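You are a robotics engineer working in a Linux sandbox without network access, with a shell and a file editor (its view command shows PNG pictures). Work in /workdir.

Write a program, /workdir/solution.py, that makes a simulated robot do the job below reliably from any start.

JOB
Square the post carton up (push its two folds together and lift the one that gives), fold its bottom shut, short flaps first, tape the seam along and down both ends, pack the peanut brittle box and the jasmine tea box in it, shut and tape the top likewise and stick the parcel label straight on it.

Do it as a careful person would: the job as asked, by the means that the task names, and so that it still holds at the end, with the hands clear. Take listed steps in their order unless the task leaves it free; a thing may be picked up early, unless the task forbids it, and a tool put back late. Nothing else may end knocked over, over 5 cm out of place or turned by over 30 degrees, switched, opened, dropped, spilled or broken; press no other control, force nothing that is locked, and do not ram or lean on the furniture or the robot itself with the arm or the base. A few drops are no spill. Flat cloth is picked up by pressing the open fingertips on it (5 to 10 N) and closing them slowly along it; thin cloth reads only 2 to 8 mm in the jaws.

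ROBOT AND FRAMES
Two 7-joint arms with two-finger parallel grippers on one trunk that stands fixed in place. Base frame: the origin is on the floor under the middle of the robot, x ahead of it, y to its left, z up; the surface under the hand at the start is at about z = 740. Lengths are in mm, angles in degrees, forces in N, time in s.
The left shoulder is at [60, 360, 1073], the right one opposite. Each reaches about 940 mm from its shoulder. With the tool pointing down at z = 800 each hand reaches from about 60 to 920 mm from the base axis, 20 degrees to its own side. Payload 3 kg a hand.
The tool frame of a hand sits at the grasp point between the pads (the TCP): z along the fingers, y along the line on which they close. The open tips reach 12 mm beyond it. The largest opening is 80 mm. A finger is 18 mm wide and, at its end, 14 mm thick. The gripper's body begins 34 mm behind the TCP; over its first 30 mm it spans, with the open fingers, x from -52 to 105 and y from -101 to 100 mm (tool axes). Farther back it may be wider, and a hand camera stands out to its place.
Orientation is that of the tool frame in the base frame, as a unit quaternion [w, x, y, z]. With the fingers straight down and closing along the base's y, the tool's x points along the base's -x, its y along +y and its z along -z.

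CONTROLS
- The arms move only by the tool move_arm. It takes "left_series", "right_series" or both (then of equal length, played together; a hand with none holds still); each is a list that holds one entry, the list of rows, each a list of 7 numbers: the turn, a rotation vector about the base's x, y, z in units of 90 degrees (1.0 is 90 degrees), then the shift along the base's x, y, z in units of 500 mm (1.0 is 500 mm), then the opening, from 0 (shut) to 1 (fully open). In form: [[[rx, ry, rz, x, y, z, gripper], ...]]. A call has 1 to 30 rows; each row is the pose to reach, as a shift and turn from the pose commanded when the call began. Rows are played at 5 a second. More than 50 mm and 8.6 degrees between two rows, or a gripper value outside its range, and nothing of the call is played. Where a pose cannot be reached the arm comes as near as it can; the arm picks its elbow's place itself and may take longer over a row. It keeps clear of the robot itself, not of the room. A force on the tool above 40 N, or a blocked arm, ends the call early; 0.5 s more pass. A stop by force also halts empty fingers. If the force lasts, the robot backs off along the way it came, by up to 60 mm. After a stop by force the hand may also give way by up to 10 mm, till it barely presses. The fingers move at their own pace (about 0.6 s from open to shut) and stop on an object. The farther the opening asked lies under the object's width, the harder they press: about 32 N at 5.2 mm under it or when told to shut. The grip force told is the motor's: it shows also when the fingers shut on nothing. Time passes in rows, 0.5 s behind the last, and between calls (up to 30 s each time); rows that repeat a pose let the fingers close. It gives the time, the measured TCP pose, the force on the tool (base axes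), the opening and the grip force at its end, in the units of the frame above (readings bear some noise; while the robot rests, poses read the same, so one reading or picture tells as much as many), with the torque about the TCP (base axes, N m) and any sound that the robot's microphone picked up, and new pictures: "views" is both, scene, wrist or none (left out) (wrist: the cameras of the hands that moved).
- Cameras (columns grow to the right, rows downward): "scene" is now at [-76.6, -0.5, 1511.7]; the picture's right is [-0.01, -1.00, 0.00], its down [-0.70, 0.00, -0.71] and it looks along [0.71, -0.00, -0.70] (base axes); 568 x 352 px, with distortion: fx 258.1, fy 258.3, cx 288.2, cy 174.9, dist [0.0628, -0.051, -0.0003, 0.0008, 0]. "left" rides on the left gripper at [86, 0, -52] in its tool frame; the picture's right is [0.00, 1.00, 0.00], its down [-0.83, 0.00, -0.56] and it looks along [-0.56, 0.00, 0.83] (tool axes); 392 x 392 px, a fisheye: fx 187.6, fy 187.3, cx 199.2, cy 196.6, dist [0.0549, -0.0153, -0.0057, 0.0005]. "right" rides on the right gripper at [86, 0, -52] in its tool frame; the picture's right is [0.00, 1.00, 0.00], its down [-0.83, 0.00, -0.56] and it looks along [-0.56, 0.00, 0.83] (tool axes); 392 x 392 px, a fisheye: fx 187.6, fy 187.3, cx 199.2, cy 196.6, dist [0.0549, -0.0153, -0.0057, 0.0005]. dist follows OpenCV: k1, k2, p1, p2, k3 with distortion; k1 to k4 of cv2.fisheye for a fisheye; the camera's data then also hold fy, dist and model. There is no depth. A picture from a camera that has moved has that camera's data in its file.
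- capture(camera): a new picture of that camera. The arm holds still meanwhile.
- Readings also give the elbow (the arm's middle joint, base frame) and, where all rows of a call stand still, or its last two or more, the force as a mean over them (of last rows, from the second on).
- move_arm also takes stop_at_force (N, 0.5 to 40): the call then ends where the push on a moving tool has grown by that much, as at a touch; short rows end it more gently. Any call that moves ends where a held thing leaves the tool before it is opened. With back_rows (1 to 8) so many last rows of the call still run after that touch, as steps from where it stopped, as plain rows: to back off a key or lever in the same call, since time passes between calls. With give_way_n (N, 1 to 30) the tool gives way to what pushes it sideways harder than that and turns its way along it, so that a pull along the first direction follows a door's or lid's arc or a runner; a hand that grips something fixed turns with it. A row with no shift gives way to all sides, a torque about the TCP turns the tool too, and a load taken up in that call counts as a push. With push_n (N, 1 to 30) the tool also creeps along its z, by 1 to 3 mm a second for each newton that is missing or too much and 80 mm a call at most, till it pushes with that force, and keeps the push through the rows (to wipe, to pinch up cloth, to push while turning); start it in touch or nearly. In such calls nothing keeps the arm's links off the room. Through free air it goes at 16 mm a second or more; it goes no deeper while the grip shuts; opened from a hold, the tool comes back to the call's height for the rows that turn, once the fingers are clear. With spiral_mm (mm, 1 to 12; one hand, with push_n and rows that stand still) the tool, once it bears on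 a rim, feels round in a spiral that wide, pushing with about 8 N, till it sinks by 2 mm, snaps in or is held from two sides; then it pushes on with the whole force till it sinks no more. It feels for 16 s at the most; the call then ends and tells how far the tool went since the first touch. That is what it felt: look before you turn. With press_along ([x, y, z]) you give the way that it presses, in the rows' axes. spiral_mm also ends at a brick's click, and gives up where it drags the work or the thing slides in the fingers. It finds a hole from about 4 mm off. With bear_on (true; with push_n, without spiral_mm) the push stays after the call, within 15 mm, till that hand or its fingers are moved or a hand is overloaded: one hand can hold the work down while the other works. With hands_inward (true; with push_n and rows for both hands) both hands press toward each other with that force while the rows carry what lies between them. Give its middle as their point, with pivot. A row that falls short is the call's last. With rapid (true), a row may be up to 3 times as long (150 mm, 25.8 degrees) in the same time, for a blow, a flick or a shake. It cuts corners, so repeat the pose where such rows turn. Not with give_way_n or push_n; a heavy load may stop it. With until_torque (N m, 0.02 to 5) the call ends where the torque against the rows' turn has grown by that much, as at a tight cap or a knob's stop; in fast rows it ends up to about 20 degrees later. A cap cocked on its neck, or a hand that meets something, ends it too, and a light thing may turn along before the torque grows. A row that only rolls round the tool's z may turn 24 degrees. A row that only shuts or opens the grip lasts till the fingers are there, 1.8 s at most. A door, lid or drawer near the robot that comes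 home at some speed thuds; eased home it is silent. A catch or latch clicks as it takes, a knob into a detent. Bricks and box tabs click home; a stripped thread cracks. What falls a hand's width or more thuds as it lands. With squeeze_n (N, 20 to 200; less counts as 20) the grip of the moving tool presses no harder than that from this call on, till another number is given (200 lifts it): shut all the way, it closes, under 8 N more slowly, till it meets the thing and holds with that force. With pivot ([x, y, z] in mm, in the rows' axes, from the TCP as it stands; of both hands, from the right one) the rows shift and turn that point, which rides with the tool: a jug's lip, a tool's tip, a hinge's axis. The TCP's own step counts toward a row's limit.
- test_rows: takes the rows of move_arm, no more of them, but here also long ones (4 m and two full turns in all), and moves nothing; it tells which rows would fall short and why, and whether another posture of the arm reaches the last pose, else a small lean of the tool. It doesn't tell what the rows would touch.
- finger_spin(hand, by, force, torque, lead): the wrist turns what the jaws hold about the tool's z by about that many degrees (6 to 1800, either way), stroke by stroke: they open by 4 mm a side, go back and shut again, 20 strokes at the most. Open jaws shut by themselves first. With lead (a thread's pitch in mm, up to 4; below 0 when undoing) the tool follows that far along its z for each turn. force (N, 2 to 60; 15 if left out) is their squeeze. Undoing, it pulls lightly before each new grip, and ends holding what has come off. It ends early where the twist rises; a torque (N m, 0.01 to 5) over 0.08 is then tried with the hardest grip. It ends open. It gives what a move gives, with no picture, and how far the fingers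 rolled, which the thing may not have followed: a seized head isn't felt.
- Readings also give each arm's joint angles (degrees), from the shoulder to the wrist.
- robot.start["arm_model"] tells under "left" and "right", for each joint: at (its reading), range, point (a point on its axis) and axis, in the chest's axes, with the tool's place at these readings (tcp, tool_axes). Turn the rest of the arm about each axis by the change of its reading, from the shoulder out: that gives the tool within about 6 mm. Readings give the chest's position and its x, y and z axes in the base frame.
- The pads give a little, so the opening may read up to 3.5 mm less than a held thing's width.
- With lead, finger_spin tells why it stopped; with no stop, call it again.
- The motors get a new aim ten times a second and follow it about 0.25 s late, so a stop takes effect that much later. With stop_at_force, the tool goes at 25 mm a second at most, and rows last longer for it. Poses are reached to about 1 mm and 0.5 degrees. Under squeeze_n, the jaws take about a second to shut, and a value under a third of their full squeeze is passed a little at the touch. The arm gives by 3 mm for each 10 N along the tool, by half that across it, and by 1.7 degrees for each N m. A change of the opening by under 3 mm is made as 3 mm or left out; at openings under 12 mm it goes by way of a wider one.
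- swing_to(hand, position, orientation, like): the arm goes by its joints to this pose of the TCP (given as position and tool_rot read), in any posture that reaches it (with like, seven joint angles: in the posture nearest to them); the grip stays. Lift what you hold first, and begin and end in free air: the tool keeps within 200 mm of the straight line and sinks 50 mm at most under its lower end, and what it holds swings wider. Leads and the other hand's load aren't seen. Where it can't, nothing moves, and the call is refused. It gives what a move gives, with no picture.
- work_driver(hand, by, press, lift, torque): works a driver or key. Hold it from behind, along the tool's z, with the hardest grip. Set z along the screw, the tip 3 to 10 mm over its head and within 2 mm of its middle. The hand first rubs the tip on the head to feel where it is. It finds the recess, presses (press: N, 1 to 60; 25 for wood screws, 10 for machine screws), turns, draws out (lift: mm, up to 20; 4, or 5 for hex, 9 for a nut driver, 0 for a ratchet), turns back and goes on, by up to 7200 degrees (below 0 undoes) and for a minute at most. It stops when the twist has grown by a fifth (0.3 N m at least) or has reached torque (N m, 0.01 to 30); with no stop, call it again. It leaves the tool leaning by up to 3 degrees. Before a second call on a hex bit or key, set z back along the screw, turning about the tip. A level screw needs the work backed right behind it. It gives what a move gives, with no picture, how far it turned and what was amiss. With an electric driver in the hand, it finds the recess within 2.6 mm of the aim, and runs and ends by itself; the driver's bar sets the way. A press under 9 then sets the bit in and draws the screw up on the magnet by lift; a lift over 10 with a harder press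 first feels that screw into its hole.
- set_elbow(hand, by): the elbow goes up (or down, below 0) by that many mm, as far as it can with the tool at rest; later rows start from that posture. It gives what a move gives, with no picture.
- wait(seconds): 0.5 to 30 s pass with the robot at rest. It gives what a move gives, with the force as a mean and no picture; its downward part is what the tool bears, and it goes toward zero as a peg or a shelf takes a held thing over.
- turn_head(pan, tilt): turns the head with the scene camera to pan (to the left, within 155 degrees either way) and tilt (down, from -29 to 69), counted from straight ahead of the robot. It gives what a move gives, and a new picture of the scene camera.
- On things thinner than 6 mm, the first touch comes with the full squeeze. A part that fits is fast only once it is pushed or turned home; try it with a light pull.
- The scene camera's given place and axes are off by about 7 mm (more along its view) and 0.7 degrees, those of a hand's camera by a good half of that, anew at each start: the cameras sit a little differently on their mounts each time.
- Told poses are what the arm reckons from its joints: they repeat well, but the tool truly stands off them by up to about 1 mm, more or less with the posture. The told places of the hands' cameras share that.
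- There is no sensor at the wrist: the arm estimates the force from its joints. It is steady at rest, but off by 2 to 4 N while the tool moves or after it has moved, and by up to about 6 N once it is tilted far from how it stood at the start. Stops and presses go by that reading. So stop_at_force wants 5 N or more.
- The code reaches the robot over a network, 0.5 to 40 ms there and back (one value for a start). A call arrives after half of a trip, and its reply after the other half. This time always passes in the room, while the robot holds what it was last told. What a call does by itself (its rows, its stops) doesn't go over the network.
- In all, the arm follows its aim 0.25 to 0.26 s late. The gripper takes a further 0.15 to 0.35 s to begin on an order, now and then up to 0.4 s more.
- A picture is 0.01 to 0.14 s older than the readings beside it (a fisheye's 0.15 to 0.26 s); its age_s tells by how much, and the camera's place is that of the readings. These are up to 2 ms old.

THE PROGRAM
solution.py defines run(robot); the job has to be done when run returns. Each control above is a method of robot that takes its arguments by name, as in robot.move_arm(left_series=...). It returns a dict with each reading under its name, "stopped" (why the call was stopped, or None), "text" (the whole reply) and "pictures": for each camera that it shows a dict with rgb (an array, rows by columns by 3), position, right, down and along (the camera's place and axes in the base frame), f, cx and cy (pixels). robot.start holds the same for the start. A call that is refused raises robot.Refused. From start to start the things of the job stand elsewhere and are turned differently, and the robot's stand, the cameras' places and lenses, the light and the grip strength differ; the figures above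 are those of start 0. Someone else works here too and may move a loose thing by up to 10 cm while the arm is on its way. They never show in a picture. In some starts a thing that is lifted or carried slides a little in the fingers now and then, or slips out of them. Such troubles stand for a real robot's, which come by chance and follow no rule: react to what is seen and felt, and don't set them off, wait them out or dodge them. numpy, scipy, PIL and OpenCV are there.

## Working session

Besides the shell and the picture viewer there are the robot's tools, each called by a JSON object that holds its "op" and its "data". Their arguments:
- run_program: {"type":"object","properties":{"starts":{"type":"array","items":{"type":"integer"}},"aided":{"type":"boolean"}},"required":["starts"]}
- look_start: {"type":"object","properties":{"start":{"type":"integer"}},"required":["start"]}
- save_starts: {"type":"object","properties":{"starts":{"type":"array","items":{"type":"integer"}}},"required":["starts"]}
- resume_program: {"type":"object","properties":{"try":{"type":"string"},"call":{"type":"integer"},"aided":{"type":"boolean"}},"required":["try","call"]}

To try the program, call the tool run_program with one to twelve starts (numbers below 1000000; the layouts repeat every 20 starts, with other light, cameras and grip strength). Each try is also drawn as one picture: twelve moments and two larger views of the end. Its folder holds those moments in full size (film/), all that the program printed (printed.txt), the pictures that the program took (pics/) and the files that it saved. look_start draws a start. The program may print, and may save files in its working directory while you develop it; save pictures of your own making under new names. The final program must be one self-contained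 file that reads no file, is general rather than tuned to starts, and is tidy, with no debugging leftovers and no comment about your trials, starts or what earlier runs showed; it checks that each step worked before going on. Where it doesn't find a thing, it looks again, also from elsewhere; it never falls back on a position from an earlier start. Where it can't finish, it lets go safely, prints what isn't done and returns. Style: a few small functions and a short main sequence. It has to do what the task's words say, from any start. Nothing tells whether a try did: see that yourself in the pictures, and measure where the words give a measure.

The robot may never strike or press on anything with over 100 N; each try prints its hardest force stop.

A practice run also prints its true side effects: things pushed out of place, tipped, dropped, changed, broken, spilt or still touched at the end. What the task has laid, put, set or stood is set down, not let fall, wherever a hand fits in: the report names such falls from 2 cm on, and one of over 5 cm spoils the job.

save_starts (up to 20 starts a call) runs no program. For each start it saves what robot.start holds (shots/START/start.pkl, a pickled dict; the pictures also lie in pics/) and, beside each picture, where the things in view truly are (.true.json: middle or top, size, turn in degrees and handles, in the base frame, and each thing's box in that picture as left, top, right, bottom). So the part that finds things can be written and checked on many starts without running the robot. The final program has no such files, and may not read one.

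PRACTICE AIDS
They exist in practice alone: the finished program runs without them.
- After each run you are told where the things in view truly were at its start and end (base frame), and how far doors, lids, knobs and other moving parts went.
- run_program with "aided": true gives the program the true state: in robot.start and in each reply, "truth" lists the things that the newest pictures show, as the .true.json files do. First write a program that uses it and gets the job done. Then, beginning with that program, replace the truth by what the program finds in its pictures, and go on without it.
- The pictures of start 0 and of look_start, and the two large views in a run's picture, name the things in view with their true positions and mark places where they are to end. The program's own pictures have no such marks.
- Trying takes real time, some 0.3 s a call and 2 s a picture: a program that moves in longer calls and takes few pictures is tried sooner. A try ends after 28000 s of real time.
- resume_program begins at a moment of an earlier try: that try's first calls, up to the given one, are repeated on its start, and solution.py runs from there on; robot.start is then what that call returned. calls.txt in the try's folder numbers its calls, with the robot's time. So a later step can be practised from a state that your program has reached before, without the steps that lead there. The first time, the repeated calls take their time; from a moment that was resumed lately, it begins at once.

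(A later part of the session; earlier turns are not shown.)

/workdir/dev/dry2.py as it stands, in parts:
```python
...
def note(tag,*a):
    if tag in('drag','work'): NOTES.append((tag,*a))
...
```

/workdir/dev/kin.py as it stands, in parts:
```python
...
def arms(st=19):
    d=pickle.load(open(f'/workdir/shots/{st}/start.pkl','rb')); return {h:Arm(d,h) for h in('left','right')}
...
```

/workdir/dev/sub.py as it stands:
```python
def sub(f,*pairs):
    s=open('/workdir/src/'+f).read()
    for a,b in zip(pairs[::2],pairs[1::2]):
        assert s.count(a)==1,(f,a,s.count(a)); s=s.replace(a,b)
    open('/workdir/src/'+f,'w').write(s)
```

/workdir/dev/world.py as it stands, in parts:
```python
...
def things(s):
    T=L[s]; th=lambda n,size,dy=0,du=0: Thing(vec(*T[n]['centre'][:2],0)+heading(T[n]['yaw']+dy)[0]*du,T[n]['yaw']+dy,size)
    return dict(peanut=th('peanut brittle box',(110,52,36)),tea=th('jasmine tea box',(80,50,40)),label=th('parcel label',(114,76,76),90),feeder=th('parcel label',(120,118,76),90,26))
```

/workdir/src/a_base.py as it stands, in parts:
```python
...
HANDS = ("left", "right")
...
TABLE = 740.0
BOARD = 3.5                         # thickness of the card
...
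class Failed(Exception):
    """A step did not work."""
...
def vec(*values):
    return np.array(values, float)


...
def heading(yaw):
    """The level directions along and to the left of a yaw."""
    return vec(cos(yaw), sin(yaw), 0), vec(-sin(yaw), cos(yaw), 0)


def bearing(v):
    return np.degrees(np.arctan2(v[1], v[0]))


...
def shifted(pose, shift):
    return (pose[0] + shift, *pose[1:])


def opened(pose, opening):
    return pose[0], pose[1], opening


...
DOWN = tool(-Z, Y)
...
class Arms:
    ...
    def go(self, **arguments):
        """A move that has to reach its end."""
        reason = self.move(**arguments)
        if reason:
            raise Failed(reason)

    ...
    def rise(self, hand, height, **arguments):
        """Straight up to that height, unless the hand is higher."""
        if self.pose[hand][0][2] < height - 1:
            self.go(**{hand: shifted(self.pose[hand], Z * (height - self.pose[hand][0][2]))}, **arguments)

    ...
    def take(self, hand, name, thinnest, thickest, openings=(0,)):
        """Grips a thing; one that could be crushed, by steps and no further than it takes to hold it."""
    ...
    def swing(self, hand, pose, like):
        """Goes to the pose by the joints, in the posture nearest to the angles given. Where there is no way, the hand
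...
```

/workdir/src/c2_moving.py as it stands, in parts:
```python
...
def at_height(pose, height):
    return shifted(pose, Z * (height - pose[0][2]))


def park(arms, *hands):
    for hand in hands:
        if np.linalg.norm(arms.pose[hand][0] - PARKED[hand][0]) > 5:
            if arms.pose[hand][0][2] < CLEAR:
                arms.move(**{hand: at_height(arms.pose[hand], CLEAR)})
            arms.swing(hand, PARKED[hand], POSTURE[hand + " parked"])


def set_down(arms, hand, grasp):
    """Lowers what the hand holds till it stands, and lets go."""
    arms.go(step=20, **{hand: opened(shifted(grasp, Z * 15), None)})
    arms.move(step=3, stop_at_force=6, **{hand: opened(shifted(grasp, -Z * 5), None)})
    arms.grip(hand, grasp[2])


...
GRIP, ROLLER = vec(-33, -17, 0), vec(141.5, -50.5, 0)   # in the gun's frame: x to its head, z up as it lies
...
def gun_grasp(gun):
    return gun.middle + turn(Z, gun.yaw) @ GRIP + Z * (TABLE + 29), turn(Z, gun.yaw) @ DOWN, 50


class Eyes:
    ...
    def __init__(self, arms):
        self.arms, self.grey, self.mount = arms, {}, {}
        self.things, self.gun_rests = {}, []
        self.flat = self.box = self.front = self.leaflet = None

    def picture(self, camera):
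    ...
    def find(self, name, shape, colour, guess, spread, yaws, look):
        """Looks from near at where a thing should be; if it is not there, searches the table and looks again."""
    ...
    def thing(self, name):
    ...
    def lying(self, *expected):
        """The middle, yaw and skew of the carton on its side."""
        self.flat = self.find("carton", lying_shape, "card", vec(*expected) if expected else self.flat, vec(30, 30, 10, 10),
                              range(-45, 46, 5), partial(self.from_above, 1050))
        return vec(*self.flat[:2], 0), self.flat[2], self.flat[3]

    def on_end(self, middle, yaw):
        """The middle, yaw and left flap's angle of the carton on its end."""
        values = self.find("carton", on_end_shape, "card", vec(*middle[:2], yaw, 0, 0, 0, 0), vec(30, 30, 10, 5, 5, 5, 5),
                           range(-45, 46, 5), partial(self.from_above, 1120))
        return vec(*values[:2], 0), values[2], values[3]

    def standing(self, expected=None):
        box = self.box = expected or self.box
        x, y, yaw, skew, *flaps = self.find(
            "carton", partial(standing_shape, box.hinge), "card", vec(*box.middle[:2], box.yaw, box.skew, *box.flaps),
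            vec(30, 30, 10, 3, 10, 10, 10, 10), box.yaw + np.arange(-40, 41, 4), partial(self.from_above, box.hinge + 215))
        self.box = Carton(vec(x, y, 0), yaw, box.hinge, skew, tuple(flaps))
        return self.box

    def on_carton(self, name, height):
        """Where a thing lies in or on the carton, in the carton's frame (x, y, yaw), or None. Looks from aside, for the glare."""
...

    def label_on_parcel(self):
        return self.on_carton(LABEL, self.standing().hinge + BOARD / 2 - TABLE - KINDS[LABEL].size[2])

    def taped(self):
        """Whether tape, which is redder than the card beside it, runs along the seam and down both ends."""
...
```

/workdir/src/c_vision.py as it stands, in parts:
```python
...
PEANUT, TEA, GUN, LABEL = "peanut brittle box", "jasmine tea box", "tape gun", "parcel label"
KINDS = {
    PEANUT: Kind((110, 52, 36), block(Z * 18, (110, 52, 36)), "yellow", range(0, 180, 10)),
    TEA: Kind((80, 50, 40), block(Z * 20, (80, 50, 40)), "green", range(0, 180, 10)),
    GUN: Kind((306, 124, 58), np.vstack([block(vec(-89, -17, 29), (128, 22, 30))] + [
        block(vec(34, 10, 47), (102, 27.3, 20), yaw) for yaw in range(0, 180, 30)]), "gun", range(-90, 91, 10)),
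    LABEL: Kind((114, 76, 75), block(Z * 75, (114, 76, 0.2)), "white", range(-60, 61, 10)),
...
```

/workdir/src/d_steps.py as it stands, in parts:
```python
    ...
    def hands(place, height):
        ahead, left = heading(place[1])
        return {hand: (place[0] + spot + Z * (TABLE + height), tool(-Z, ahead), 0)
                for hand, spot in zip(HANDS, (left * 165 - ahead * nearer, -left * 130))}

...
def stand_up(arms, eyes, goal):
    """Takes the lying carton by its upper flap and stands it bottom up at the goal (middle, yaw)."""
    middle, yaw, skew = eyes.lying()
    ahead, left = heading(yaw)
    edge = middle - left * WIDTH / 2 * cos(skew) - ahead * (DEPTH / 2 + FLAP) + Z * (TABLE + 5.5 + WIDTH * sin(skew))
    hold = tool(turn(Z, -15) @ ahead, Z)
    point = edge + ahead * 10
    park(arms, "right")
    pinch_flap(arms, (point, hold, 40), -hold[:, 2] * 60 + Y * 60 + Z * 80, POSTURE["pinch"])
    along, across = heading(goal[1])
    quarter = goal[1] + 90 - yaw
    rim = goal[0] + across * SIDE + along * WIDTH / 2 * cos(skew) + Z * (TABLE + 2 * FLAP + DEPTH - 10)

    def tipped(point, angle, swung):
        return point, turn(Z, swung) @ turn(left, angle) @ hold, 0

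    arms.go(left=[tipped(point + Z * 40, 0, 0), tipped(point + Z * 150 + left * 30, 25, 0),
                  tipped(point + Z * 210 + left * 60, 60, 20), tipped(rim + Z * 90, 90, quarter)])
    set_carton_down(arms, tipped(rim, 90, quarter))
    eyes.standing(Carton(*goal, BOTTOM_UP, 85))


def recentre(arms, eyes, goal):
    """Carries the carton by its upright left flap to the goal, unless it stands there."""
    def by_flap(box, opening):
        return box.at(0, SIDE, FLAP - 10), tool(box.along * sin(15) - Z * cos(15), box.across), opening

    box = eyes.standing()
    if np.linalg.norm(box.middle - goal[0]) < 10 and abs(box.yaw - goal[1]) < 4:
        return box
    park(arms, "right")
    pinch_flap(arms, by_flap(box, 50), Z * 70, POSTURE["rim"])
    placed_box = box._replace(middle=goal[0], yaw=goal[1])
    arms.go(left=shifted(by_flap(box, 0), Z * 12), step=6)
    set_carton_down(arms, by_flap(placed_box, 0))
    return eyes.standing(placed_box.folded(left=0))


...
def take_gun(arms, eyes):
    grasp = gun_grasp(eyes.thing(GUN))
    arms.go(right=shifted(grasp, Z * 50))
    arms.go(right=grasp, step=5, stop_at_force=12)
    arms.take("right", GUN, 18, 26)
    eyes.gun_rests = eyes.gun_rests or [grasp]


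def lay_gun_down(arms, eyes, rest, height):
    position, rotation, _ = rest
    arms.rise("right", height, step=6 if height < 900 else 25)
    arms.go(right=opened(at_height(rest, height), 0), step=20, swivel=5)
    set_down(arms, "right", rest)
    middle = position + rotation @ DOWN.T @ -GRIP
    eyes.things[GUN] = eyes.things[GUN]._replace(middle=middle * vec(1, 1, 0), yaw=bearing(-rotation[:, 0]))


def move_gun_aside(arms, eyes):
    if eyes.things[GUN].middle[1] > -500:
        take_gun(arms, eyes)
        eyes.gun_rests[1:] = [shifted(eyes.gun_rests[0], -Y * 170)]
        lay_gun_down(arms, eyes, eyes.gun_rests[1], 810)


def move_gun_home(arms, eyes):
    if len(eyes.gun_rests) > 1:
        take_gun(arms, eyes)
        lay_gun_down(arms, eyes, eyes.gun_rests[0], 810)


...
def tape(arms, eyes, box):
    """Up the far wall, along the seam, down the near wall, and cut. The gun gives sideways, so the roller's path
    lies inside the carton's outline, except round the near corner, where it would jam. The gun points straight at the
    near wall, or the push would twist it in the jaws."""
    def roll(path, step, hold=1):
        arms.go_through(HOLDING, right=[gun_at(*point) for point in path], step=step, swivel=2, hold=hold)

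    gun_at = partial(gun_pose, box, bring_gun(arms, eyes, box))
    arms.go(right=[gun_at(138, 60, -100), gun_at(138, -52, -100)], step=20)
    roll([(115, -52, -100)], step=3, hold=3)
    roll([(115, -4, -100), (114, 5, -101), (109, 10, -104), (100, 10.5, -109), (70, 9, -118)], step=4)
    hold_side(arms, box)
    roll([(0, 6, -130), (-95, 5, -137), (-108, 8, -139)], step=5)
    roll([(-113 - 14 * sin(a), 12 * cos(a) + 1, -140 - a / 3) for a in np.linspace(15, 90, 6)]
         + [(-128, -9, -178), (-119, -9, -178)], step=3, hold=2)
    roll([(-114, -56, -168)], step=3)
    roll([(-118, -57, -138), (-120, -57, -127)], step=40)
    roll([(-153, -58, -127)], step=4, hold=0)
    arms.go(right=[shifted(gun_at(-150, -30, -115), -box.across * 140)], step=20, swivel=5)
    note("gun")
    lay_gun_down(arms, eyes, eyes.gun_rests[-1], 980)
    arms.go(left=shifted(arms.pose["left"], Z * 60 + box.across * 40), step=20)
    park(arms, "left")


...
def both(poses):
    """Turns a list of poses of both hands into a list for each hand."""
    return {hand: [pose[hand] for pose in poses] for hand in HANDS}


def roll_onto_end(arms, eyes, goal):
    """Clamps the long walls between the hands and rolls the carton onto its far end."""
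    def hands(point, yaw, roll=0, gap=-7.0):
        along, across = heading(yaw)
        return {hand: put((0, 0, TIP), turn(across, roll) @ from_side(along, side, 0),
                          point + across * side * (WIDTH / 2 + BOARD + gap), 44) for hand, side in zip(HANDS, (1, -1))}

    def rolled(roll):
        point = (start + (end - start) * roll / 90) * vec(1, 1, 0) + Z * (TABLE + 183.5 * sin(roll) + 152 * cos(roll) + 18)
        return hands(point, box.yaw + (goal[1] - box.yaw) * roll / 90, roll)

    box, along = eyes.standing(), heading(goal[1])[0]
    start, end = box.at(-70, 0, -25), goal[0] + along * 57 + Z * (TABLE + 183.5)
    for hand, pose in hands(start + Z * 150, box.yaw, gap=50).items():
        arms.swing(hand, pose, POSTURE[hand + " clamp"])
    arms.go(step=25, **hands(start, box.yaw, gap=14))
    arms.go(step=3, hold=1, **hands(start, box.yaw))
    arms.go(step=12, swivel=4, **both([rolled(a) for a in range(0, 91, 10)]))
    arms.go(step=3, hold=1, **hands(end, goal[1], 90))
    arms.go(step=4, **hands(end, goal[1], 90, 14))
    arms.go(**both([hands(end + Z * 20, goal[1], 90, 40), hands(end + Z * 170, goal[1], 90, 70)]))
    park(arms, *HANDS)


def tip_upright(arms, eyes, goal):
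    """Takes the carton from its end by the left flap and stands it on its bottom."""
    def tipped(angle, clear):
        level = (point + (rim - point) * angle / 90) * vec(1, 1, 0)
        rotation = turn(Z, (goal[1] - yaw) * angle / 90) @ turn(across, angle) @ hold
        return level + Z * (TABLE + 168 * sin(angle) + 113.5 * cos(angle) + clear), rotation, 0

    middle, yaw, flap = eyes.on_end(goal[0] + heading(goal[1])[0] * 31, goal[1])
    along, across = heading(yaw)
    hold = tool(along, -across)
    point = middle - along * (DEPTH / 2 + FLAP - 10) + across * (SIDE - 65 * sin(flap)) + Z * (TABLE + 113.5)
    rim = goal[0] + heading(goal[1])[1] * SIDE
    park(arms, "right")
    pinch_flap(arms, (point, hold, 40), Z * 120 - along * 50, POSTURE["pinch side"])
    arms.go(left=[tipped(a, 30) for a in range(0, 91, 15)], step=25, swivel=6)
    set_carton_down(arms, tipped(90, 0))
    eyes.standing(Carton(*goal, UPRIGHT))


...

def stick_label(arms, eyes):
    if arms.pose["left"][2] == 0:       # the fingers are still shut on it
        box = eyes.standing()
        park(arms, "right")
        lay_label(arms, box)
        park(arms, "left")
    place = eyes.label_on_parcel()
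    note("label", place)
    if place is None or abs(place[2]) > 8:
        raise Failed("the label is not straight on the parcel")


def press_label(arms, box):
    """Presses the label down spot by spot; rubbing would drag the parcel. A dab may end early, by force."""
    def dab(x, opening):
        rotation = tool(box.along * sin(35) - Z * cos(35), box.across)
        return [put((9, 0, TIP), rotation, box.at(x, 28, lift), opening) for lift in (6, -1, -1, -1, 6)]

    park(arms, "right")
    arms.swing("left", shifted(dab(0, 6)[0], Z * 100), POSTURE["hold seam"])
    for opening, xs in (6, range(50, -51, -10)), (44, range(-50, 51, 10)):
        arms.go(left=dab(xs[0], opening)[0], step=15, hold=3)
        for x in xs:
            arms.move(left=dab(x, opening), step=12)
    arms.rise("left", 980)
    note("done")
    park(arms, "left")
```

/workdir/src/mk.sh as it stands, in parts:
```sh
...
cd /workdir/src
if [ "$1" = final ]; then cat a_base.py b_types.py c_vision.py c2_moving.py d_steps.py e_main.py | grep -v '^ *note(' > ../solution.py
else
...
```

{"op": "resume_program", "data": {"try": "097_start51", "call": 39, "aided": true}}

```text
start 51: the program ran to its end; ended at 1081 s after 481 calls; force stops 0; side effects: none; picture: runs/098_start51/film.png
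truly, at the start (base frame, mm): post carton middle [680.0, -215.0, 742.0], turned -108.0 degrees; peanut brittle box middle [585.0, -10.0, 758.0], turned 75.0 degrees; post carton inside top [637.0, -201.0, 818.0], turned -108.0 degrees; jasmine tea box middle [627.0, 165.0, 760.0], turned -163.0 degrees; parcel label middle [783.0, 34.0, 815.0], turned -75.0 degrees; post carton back bottom flap middle [548.0, -330.0, 751.0], turned to 0.0 degrees (shut 90.0, open 0.0); post carton back wall middle [633.0, -357.0, 751.0], turned to 178.0 degrees (shut 90.0, open 0.0); post carton front bottom flap middle [595.0, -187.0, 742.0], turned to 0.0 degrees (shut 90.0, open 0.0); label feeder middle [808.0, 41.0, 777.0], turned -75.0 degrees; post carton left bottom flap middle [610.0, -155.0, 748.0], turned to 0.0 degrees (shut 90.0, open 0.0); post carton back top flap middle [717.0, -385.0, 751.0], turned to 0.0 degrees (shut 90.0, open 0.0); post carton left wall middle [691.0, -182.0, 748.0], turned to 2.0 degrees (shut 90.0, open 0.0); post carton front top flap middle [764.0, -243.0, 742.0], turned to 0.0 degrees (shut 90.0, open 0.0); post carton left top flap middle [771.0, -208.0, 748.0], turned to 0.0 degrees (shut 90.0, open 0.0); red tape gun middle [702.0, -604.0, 769.0], turned -4.0 degrees
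truly, at the end (base frame, mm): post carton middle [631.0, -312.0, 792.0], turned -173.0 degrees; parcel label middle [620.0, -207.0, 845.0], turned -83.0 degrees
truly, parts that move: post carton back bottom flap turns from 90 (shut) to 0 (open) degrees: 0 at the start, -2.1 to 90.3 on the way, 90 at the end; post carton back wall turns from 90 (shut) to 0 (open) degrees: 178 at the start, 47.2 to 178 on the way, 90.3 at the end; post carton front bottom flap turns from 90 (shut) to 0 (open) degrees: 0 at the start, -1.5 to 90.3 on the way, 90 at the end; post carton left bottom flap turns from 90 (shut) to 0 (open) degrees: 0 at the start, 0 to 122.8 on the way, 89.7 at the end; post carton back top flap turns from 90 (shut) to 0 (open) degrees: 0 at the start, -60 to 90.3 on the way, 90.1 at the end; post carton left wall turns from 90 (shut) to 0 (open) degrees: 2 at the start, 2 to 132.8 on the way, 89.7 at the end; post carton front top flap turns from 90 (shut) to 0 (open) degrees: 0 at the start, -62.8 to 90.3 on the way, 90.1 at the end; post carton left top flap turns from 90 (shut) to 0 (open) degrees: 0 at the start, -0.1 to 121.2 on the way, 89.8 at the end
#520 DONE 1081.1
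```

```bash
cd /workdir/runs; grep -h "" /dev/null; for d in $(ls | awk -F_ '$1>=60'); do grep -H "Backing" $d/log.txt 2>/dev/null | cut -c1-200; done | head -80; echo; cat 098_start51/calls.txt | sed -n 1,12p | cut -c1-200
```

```text
071_start22/log.txt:#302 Backing off: it found no way there; nothing moved
071_start22/log.txt:#327 Backing off: it found no way there; nothing moved
073_start21/log.txt:#231 Backing off: the tape has not taken
073_start21/log.txt:#290 Backing off: the tape has not taken
073_start26/log.txt:#296 Backing off: the peanut brittle box catches on something
073_start26/log.txt:#327 Backing off: the peanut brittle box catches on something
073_start29/log.txt:#38 Backing off: stopped in row 6 (right hand): the held thing left the tool; the commanded pose is now the measured one
073_start29/log.txt:#235 Backing off: the tape has not taken
073_start29/log.txt:#294 Backing off: the tape has not taken
073_start30/log.txt:#42 Backing off: stopped in row 21 (left hand): the held thing left the tool; the commanded pose is now the measured one
073_start30/log.txt:#194 Backing off: stopped in row 4 (right hand): the held thing left the tool; the commanded pose is now the measured one
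073_start30/log.txt:#326 Backing off: the peanut brittle box catches on something
073_start37/log.txt:#205 Backing off: stopped in row 16 (left hand): the force on the tool passed its limit at 40 N (the readings are from after the stop); the commanded pose is now the measured one
073_start37/log.txt:#342 Backing off: stopped in row 5 (left hand): the force on the tool changed by as much as was asked; the commanded pose now lies on the row's line, as far along as the tool got
073_start37/log.txt:#570 Backing off: stopped in row 4 (left hand): the force on the tool passed its limit at 40 N (the readings are from after the stop); the commanded pose is now the measured one
073_start37/log.txt:#598 Backing off: stopped in row 6 (left hand): the force on the tool passed its limit at 45 N (the readings are from after the stop); the commanded pose is now the measured one
076_start26/log.txt:#303 Backing off: row 8 (row 8: joint 7 at its end (1 is at the shoulder); short by 19.0 mm and 0.0 degrees)
077_start21/log.txt:#199 Backing off: row 13 (row 13: the arm would meet the robot's body; short by 3.0 mm and 1.0 degrees)
077_start21/log.txt:#269 Backing off: the tape has not taken
077_start29/log.txt:#225 Backing off: the tape has not taken
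077_start29/log.txt:#285 Backing off: the tape has not taken
077_start30/log.txt:#212 Backing off: stopped in row 4 (right hand): the held thing left the tool; the commanded pose is now the measured one
077_start30/log.txt:#484 Backing off: stopped in row 7 (right hand): the held thing left the tool; the commanded pose is now the measured one
082_start29/log.txt:#113 Backing off: it found no way there; nothing moved
084_start21/log.txt:#48 Backing off: the peanut brittle box is not between the fingers
084_start21/log.txt:#65 Backing off: the peanut brittle box is not between the fingers
084_start29/log.txt:#211 Backing off: the tape has not taken
084_start29/log.txt:#269 Backing off: the tape has not taken
084_start37/log.txt:#321 Backing off: the jasmine tea box is not between the fingers
084_start37/log.txt:#342 Backing off: the jasmine tea box is not between the fingers
084_start38/log.txt:#280 Backing off: the peanut brittle box is not between the fingers
084_start38/log.txt:#299 Backing off: stopped in row 6 (left hand): the force on the tool changed by as much as was asked; the commanded pose now lies on the row's line, as far along as the tool got
088_start29/log.txt:#193 Backing off: the gun has slid in the fingers
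088_start29/log.txt:#264 Backing off: the tape has not taken
088_start29/log.txt:#290 Backing off: the gun has slid in the fingers
088_start29/log.txt:#363 Backing off: the tape has not taken
090_start40/log.txt:#299 Backing off: the peanut brittle box is not between the fingers
090_start44/log.txt:#295 Backing off: stopped in row 5 (left hand): the held thing left the tool; the commanded pose is now the measured one
090_start45/log.txt:#467 Backing off: it found no way there; nothing moved
090_start45/log.txt:#473 Backing off: it found no way there; nothing moved
090_start45/log.txt:#476 Backing off: it found no way there; nothing moved
090_start45/log.txt:#479 Backing off: it found no way there; nothing moved
090_start45/log.txt:#482 Backing off: it found no way there; nothing moved
090_start46/log.txt:#42 Backing off: stopped in row 24 (left hand): the held thing left the tool; the commanded pose is now the measured one
090_start46/log.txt:#60 Backing off: stopped in row 3 (left hand): the held thing left the tool; the commanded pose is now the measured one
090_start46/log.txt:#95 Backing off: the peanut brittle box is not to be seen
090_start46/log.txt:#126 Backing off: the peanut brittle box is not to be seen
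090_start47/log.txt:#77 Backing off: stopped in row 5 (right hand): the force on the tool passed its limit at 40 N (the readings are from after the stop); the commanded pose is now the measured one
090_start47/log.txt:#517 Backing off: it found no way there; nothing moved
090_start47/log.txt:#523 Backing off: it found no way there; nothing moved
090_start47/log.txt:#526 Backing off: it found no way there; nothing moved
090_start47/log.txt:#529 Backing off: it found no way there; nothing moved
090_start47/log.txt:#532 Backing off: it found no way there; nothing moved
090_start48/log.txt:#177 Backing off: stopped in row 17 (left hand): the force on the tool passed its limit at 40 N (the readings are from after the stop); the commanded pose is now the measured one
090_start48/log.txt:#216 Backing off: stopped in row 16 (left hand): the force on the tool passed its limit at 40 N (the readings are from after the stop); the commanded pose is now the measured one
090_start48/log.txt:#246 Backing off: it found no way there; nothing moved
090_start48/log.txt:#288 Backing off: row 29 (row 29: joint 4 at its end (1 is at the shoulder); short by 4.0 mm and 1.0 degrees)
095_start45/log.txt:#480 Backing off: the left hand finds no way
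095_start45/log.txt:#499 Backing off: the left hand finds no way
095_start45/log.txt:#515 Backing off: the left hand finds no way
095_start45/log.txt:#531 Backing off: the left hand finds no way
095_start45/log.txt:#547 Backing off: the left hand finds no way
097_start46/log.txt:#504 Backing off: the label is not straight on the parcel
097_start51/log.txt:#43 Backing off: a pose is out of reach
097_start51/log.txt:#56 Backing off: a pose is out of reach
097_start51/log.txt:#68 Backing off: a pose is out of reach
097_start51/log.txt:#81 Backing off: a pose is out of reach

1 1.1 s turn_head
2 2.3 s move_arm
3 4.4 s swing_to
4 5.5 s move_arm
5 7.3 s swing_to
6 7.3 s capture
7 7.7 s capture
8 7.8 s capture
9 10.8 s swing_to
10 11.9 s move_arm
11 12.0 s capture
12 13.5 s swing_to
```

```bash
cd /workdir/dev; cp -r ../src src_ctx11; python3 - <<'E'
from sub import sub
sub('d_steps.py','''    grasp = gun_grasp(eyes.thing(GUN))
    arms.go(right=shifted(grasp, Z * 50))
    arms.go(right=grasp, step=5, stop_at_force=12)
    arms.take("right", GUN, 18, 26)
    eyes.gun_rests = eyes.gun_rests or [grasp]


def lay_gun_down(arms, eyes, rest, height):
    position, rotation, _ = rest
    arms.rise("right", height, step=6 if height < 900 else 25)
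    arms.go(right=opened(at_height(rest, height), 0), step=20, swivel=5)
    set_down(arms, "right", rest)
    middle = position + rotation @ DOWN.T @ -GRIP
    eyes.things[GUN] = eyes.things[GUN]._replace(middle=middle * vec(1, 1, 0), yaw=bearing(-rotation[:, 0]))


def move_gun_aside(arms, eyes):
    if eyes.things[GUN].middle[1] > -500:
        take_gun(arms, eyes)
        eyes.gun_rests[1:] = [shifted(eyes.gun_rests[0], -Y * 170)]
        lay_gun_down(arms, eyes, eyes.gun_rests[1], 810)


def move_gun_home(arms, eyes):
    if len(eyes.gun_rests) > 1:
        take_gun(arms, eyes)
        lay_gun_down(arms, eyes, eyes.gun_rests[0], 810)
''','''    gun = eyes.thing(GUN)
    arms.go(right=shifted(gun_grasp(gun), Z * 50))
    arms.go(right=gun_grasp(gun), step=5, stop_at_force=12)
    arms.take("right", GUN, 18, 26)
    eyes.gun_home = eyes.gun_home or gun


def gun_place(eyes, at_work):
    """Where the gun was found; during the work farther right, if it would be in the carton's way there."""
    home = eyes.gun_home or eyes.things[GUN]
    return home._replace(middle=home.middle - Y * 170) if at_work and home.middle[1] > -500 else home


def lay_gun_down(arms, eyes, place, height):
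    arms.rise("right", height, step=6 if height < 900 else 25)
    arms.go(right=opened(at_height(gun_grasp(place), height), 0), step=20, swivel=5)
    set_down(arms, "right", gun_grasp(place))
    eyes.things[GUN] = place


def move_gun(arms, eyes, at_work):
    """Lays the gun in its place, unless it lies there."""
    def misplaced():
        gun, place = eyes.thing(GUN), gun_place(eyes, at_work)
        return np.linalg.norm(gun.middle - place.middle) > 20 or abs(gun.yaw - place.yaw) > 10

    if misplaced():
        take_gun(arms, eyes)
        lay_gun_down(arms, eyes, gun_place(eyes, at_work), 810)
        if misplaced():
            raise Failed("the gun does not lie in its place")
''','lay_gun_down(arms, eyes, eyes.gun_rests[-1], 980)','lay_gun_down(arms, eyes, gun_place(eyes, True), 980)',
'''    arms.go(**both([hands(end + Z * 20, goal[1], 90, 40), hands(end + Z * 170, goal[1], 90, 70)]))
    park(arms, *HANDS)
''','''    arms.go(**both([hands(end + Z * 20, goal[1], 90, 40), hands(end + Z * 170, goal[1], 90, 70)]))
    park(arms, *HANDS)
    eyes.on_end(*(goal[0] + along * 31)[:2], goal[1], 0, 0, 0, 0)
''','eyes.on_end(goal[0] + heading(goal[1])[0] * 31, goal[1])','eyes.on_end()',
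'''def stick_label(arms, eyes):
''','''def check_label(eyes):
    place = eyes.on_carton(LABEL, eyes.standing().hinge + BOARD / 2 - TABLE - KINDS[LABEL].size[2])
    note("label", place)
    if place is None or abs(place[2]) > 8:
        raise Failed("the label is not straight on the parcel")


def stick_label(arms, eyes):
''','''    place = eyes.label_on_parcel()
    note("label", place)
    if place is None or abs(place[2]) > 8:
        raise Failed("the label is not straight on the parcel")
''','''    check_label(eyes)
''','def press_label(arms, box):','def press_label(arms, eyes):',
'''    park(arms, "right")
    arms.swing("left", shifted(dab(0, 6)[0]''','''    box = eyes.standing()
    park(arms, "right")
    arms.swing("left", shifted(dab(0, 6)[0]''',
'''    note("done")
    park(arms, "left")
''','''    note("done")
    park(arms, "left")
    check_label(eyes)
''')
sub('c2_moving.py','''        self.things, self.gun_rests = {}, []
        self.flat = self.box = self.front = self.leaflet = None
''','''        self.things, self.gun_home, self.front, self.leaflet = {}, None, None, None
        self.flat = self.ended = self.box = None        # the carton lying, on its end and standing
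''','''    def on_end(self, middle, yaw):
        """The middle, yaw and left flap's angle of the carton on its end."""
        values = self.find("carton", on_end_shape, "card", vec(*middle[:2], yaw, 0, 0, 0, 0), vec(30, 30, 10, 5, 5, 5, 5),
                           range(-45, 46, 5), partial(self.from_above, 1120))
        return vec(*values[:2], 0), values[2], values[3]
''','''    def on_end(self, *expected):
        """The middle, yaw and left flap's angle of the carton on its end."""
        self.ended = self.find("carton", on_end_shape, "card", vec(*expected) if expected else np.r_[self.ended[:3], 0, 0, 0, 0],
                               vec(30, 30, 10, 5, 5, 5, 5), range(-45, 46, 5), partial(self.from_above, 1120))
        return vec(*self.ended[:2], 0), self.ended[2], self.ended[3]
''','''    def label_on_parcel(self):
        return self.on_carton(LABEL, self.standing().hinge + BOARD / 2 - TABLE - KINDS[LABEL].size[2])

''','')
E
cd ../src; cat *.py | awk 'length>130' | wc -l;  cat a_base.py b_types.py c_vision.py c2_moving.py d_steps.py e_main.py | awk 'length>120' | wc -l; python3 -m pyflakes --version; python3 -m pycodestyle --version; python3 -m black --version; grep -n "def lying" -A6 c2_moving.py; grep -n "\.lying(" *.py
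```

```text
30
51
189:    def lying(self, *expected):
190-        """The middle, yaw and skew of the carton on its side."""
191-        self.flat = self.find("carton", lying_shape, "card", vec(*expected) if expected else self.flat, vec(30, 30, 10, 10),
192-                              range(-45, 46, 5), partial(self.from_above, 1050))
193-        return vec(*self.flat[:2], 0), self.flat[2], self.flat[3]
194-
195-    def on_end(self, *expected):
d_steps.py:83:        middle, yaw, skew = eyes.lying()
d_steps.py:111:    middle, yaw, skew = eyes.lying()
python3.13: No module named pyflakes
python3.13: No module named pycodestyle
python3.13: No module named black
```

```bash
cd /workdir/dev; python3 - <<'E'
from sub import sub
sub('c2_moving.py','''    def lying(self, *expected):
        """The middle, yaw and skew of the carton on its side."""
        self.flat = self.find("carton", lying_shape, "card", vec(*expected) if expected else self.flat, vec(30, 30, 10, 10),
''','''    def lying(self):
        """The middle, yaw and skew of the carton on its side."""
        self.flat = self.find("carton", lying_shape, "card", self.flat, vec(30, 30, 10, 10),
''','''    def on_end(self, *expected):''','''    def on_end(self):''',
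'''vec(*expected) if expected else np.r_[self.ended[:3], 0, 0, 0, 0],''','''vec(*self.ended[:3], 0, 0, 0, 0),''')
sub('d_steps.py','''    eyes.on_end(*(goal[0] + along * 31)[:2], goal[1], 0, 0, 0, 0)
''','''    eyes.ended = vec(*(goal[0] + along * 31)[:2], goal[1])
    eyes.on_end()
''')
E
cd ../src; for f in a_base.py b_types.py c_vision.py c2_moving.py d_steps.py; do awk -v f=$f 'length>120 && !/^ *note\(/ {print f":"NR": "$0}' $f; done
```

```text
a_base.py:129:             count = max(max(np.linalg.norm(d) / step, np.degrees(np.linalg.norm(v)) / swivel) for d, v, _ in legs.values())
a_base.py:133:                     now[hand] = p + d * t, Rotation.from_rotvec(v * t).as_matrix() @ r, before if opening is None else opening
a_base.py:148:                                               *map(float, (p - p0) / 500), float(opening / 80)] for p, r, opening in part]]
a_base.py:172:         """A move that goes on after a jolt has stopped it. A jolt also ends the left hand's bearing down, so that is renewed."""
a_base.py:241:             self.state = self.robot.swing_to(hand=hand, position=[*map(float, pose[0])], orientation=[w, x, y, z], like=like)
b_types.py:29:         """How near the points come to it; below zero they are in it. Heights are sure, so a gap above counts fourfold."""
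c_vision.py:125:         self.rgb = colours_at(picture, grid(np.arange(low[0], high[0], pitch), np.arange(low[1], high[1], pitch), self.origin[2]))
c_vision.py:130:             self.mask |= cv2.dilate(self.mask, square(18, pitch)) & cv2.medianBlur(np.uint8(coloured(self.rgb, "card")), 3)
c_vision.py:135:         return (eye + rays * (self.origin[2] - eye[2]) / np.minimum(rays[..., 2:], -20) - self.origin)[..., :2] / self.pitch
c_vision.py:195:             trials = [np.r_[guess[:k], guess[k] + step, guess[k + 1:]] for step in range(-90, 91, 10) if -70 < guess[k] + step < 100]
c_vision.py:196:             guess = min(trials, key=lambda v: np.sum(plan.cover(shape(*v)) != plan.mask) * pitch ** 2 + 15 * abs(v[k] - guess[k]))
c_vision.py:201:     """Finds how a camera sits on its mount from its pictures of the flat carton. Returns that, the carton and the agreement."""
c_vision.py:210:     plans = [Plan(picture, lying_shape(*flat), "card", 60, 1.25 if picture["model"] == "fisheye" else 3) for picture in pictures]
c2_moving.py:77:     points += [(x, side * (pose[2] / 2 + y), z) for x in (-9, 9) for side in (-1, 1) for y, z in ((14, 12), (19, -2), (32, -20))]
c2_moving.py:78:     points += [(x, y, -40) for x in (-52, 60, 100) for y in (-16, 0, 16)] + [(44 * cos(a), 44 * sin(a), -105) for a in range(0, 360, 30)]
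c2_moving.py:132:                 values, share = locate(self.overview(), shape, colour, np.r_[TABLE_MIDDLE, guess[2:]], spread, 650, yaws)
c2_moving.py:141:         flat, _ = locate(self.overview(), lying_shape, "card", vec(*TABLE_MIDDLE, 0, 2), vec(30, 30, 10, 0.1), 650, range(-45, 46, 5))
c2_moving.py:165:             (x, y, yaw), share = locate(scene, partial(placed, kind.blocks), kind.colour, vec(*TABLE_MIDDLE, 0), vec(30, 30, 15), 650, kind.yaws)
c2_moving.py:178:         x, y, yaw = self.find(name, partial(placed, kind.blocks), kind.colour, vec(*last.middle[:2], last.yaw), vec(30, 30, 15), kind.yaws, look)
c2_moving.py:187:                 for name, thing in self.things.items() if name not in but for x, y, size in parts.get(name, [(0, 0, thing.size)])]
c2_moving.py:205:             vec(30, 30, 10, 3, 10, 10, 10, 10), box.yaw + np.arange(-40, 41, 4), partial(self.from_above, box.hinge + 215))
c2_moving.py:210:         """Where a thing lies in or on the carton, in the carton's frame (x, y, yaw), or None. Looks from aside, for the glare."""
c2_moving.py:214:         (x, y, yaw), share = locate(picture, partial(placed, blocks), kind.colour, vec(*box.middle[:2], 0), vec(30, 30, 15), 90, kind.yaws)
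c2_moving.py:221:             points = [[box.at(end * x, offset + y, z) for x, z in spots] for offset in offsets for y in range(-10, 11, 2)]
c2_moving.py:237:         points = picture["position"] + grid(np.arange(-8, 9, 2), np.arange(-30, 30, 0.1), 40) @ self.arms.measured("right")[1].T
c2_moving.py:246:     return np.vstack([grid(np.linspace(x0, x1, (x1 - x0) // 25 + 2), np.linspace(y0, y1, (y1 - y0) // 25 + 2), TABLE + z).reshape(-1, 3)
c2_moving.py:251: SQUARING = slabs((-126, 126, -187, 187, 0), (-15, 15, -210, 279, 10), (-15, 15, -253, 295, 45), (-100, 100, -221, 221, 47), (-15, 15, -260, 305, 62))
c2_moving.py:270:     return roomiest(eyes, SQUARING, vec(600, -290, 0), 0, lambda edge, leaflet, left, right: [edge - 70, leaflet - 136, 885 - left])
c2_moving.py:275:     middle, yaw = roomiest(eyes, WORKING, vec(595, -240, 0), 7, lambda edge, leaflet, left, right: [edge - 100, leaflet - behind, 830 - left, right - 482])
c2_moving.py:276:     return middle, yaw + np.clip((585 - middle[0]) / 8, 0, 6)       # near the robot, the right elbow needs the seam turned
d_steps.py:38:         point = heel(angle) - left * (lean / 3 * cos(angle) - BOARD * sin(angle) + press) + Z * (lean / 3 * sin(angle) - 0.5)
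d_steps.py:64:     arms.go(right=[lifter(16, -8), shifted(lifter(16, -8), Z * 90), shifted(fork(16, 0, 10), Z * 90), shifted(fork(16, 0, 10), Z * 30)])
d_steps.py:73:     arms.go(left=[(p + left * 10 + Z * 40, r, 0), (p + left * 30 + Z * 130, upright, 0), (p + left * 150 + Z * 250, upright, 0)], step=30)
d_steps.py:77:     arms.go(right=[fork(a, np.interp(a, [84, 90], [-8, -4])) for a in np.linspace(90, 75, 6)] + [fork(75, -60, 10)], hold=1, step=10)
d_steps.py:215:     arms.go(right=[on_edge(a, np.interp(a, [15, 35, 80, 90], [felt, -1, 0, 2])) for a in np.arange(start, 91, 4)], hold=2)
d_steps.py:222:         return put((9, 0, TIP), tool(box.along * sin(50) - Z * cos(50), box.across), box.at(-65, 0, 1.75 + lift), opening)
d_steps.py:311:     arms.go(right=[at_height((box.at(0, -280, 0), DOWN, 0), 1000), shifted(gun_pose(box, 0, 60, 50, -100), -box.across * 160)],
d_steps.py:326:     arms.go(left=[shifted(held, Z * 20 - box.along * 20), shifted(held, Z * 90 - box.along * 60 + box.across * 140)], step=20)
d_steps.py:379:         point = (start + (end - start) * roll / 90) * vec(1, 1, 0) + Z * (TABLE + 183.5 * sin(roll) + 152 * cos(roll) + 18)
d_steps.py:424:         point = box.at(0, side * (SIDE - radius * sin(angle) - gap * cos(angle)), radius * cos(angle) - gap * sin(angle) + lift)
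d_steps.py:436:     arms.go(step=6, hold=4, **both([on_long_flaps(box, start + (-64 - start) * t, 58, 1, 62) for t in np.linspace(0, 1, 12)]))
d_steps.py:451:     arms.go(step=6, hold=4, **both([on_long_flaps(box, start + (3.5 - start) * t, 62, -1, 35) for t in np.linspace(0, 1, 8)]))
d_steps.py:467:                            for lengthwise, closing in (heading(goods.yaw), heading(goods.yaw + 180))), key=partial(stretch, "left"))
d_steps.py:494:         if (middle[0] > np.polyval(eyes.front, middle[1]) + 65 and min(other.gap(moved.outline()) for other in others) > 40
d_steps.py:501:     """Moves a box to where the hand fits round it. A grasp by its top edges alone keeps the hand above its neighbours."""
d_steps.py:507:         grasp = max(grasps(goods, (3, -5), (0, -6, 6), vec(0, -0.15, 0.15, -0.3, 0.3, -0.42, 0.42) * goods.size[0], (0, 15, 30)),
d_steps.py:531:         take_goods(arms, name, max(grasps(goods), key=partial(ease, eyes.obstacles(name) + [carton_block(box.middle, box.yaw)])))
d_steps.py:533:         place = box.middle + box.across * ASIDE + Z * (TABLE + floor + goods.size[2] - INSET), leaning(-box.along, LEAN), None
```

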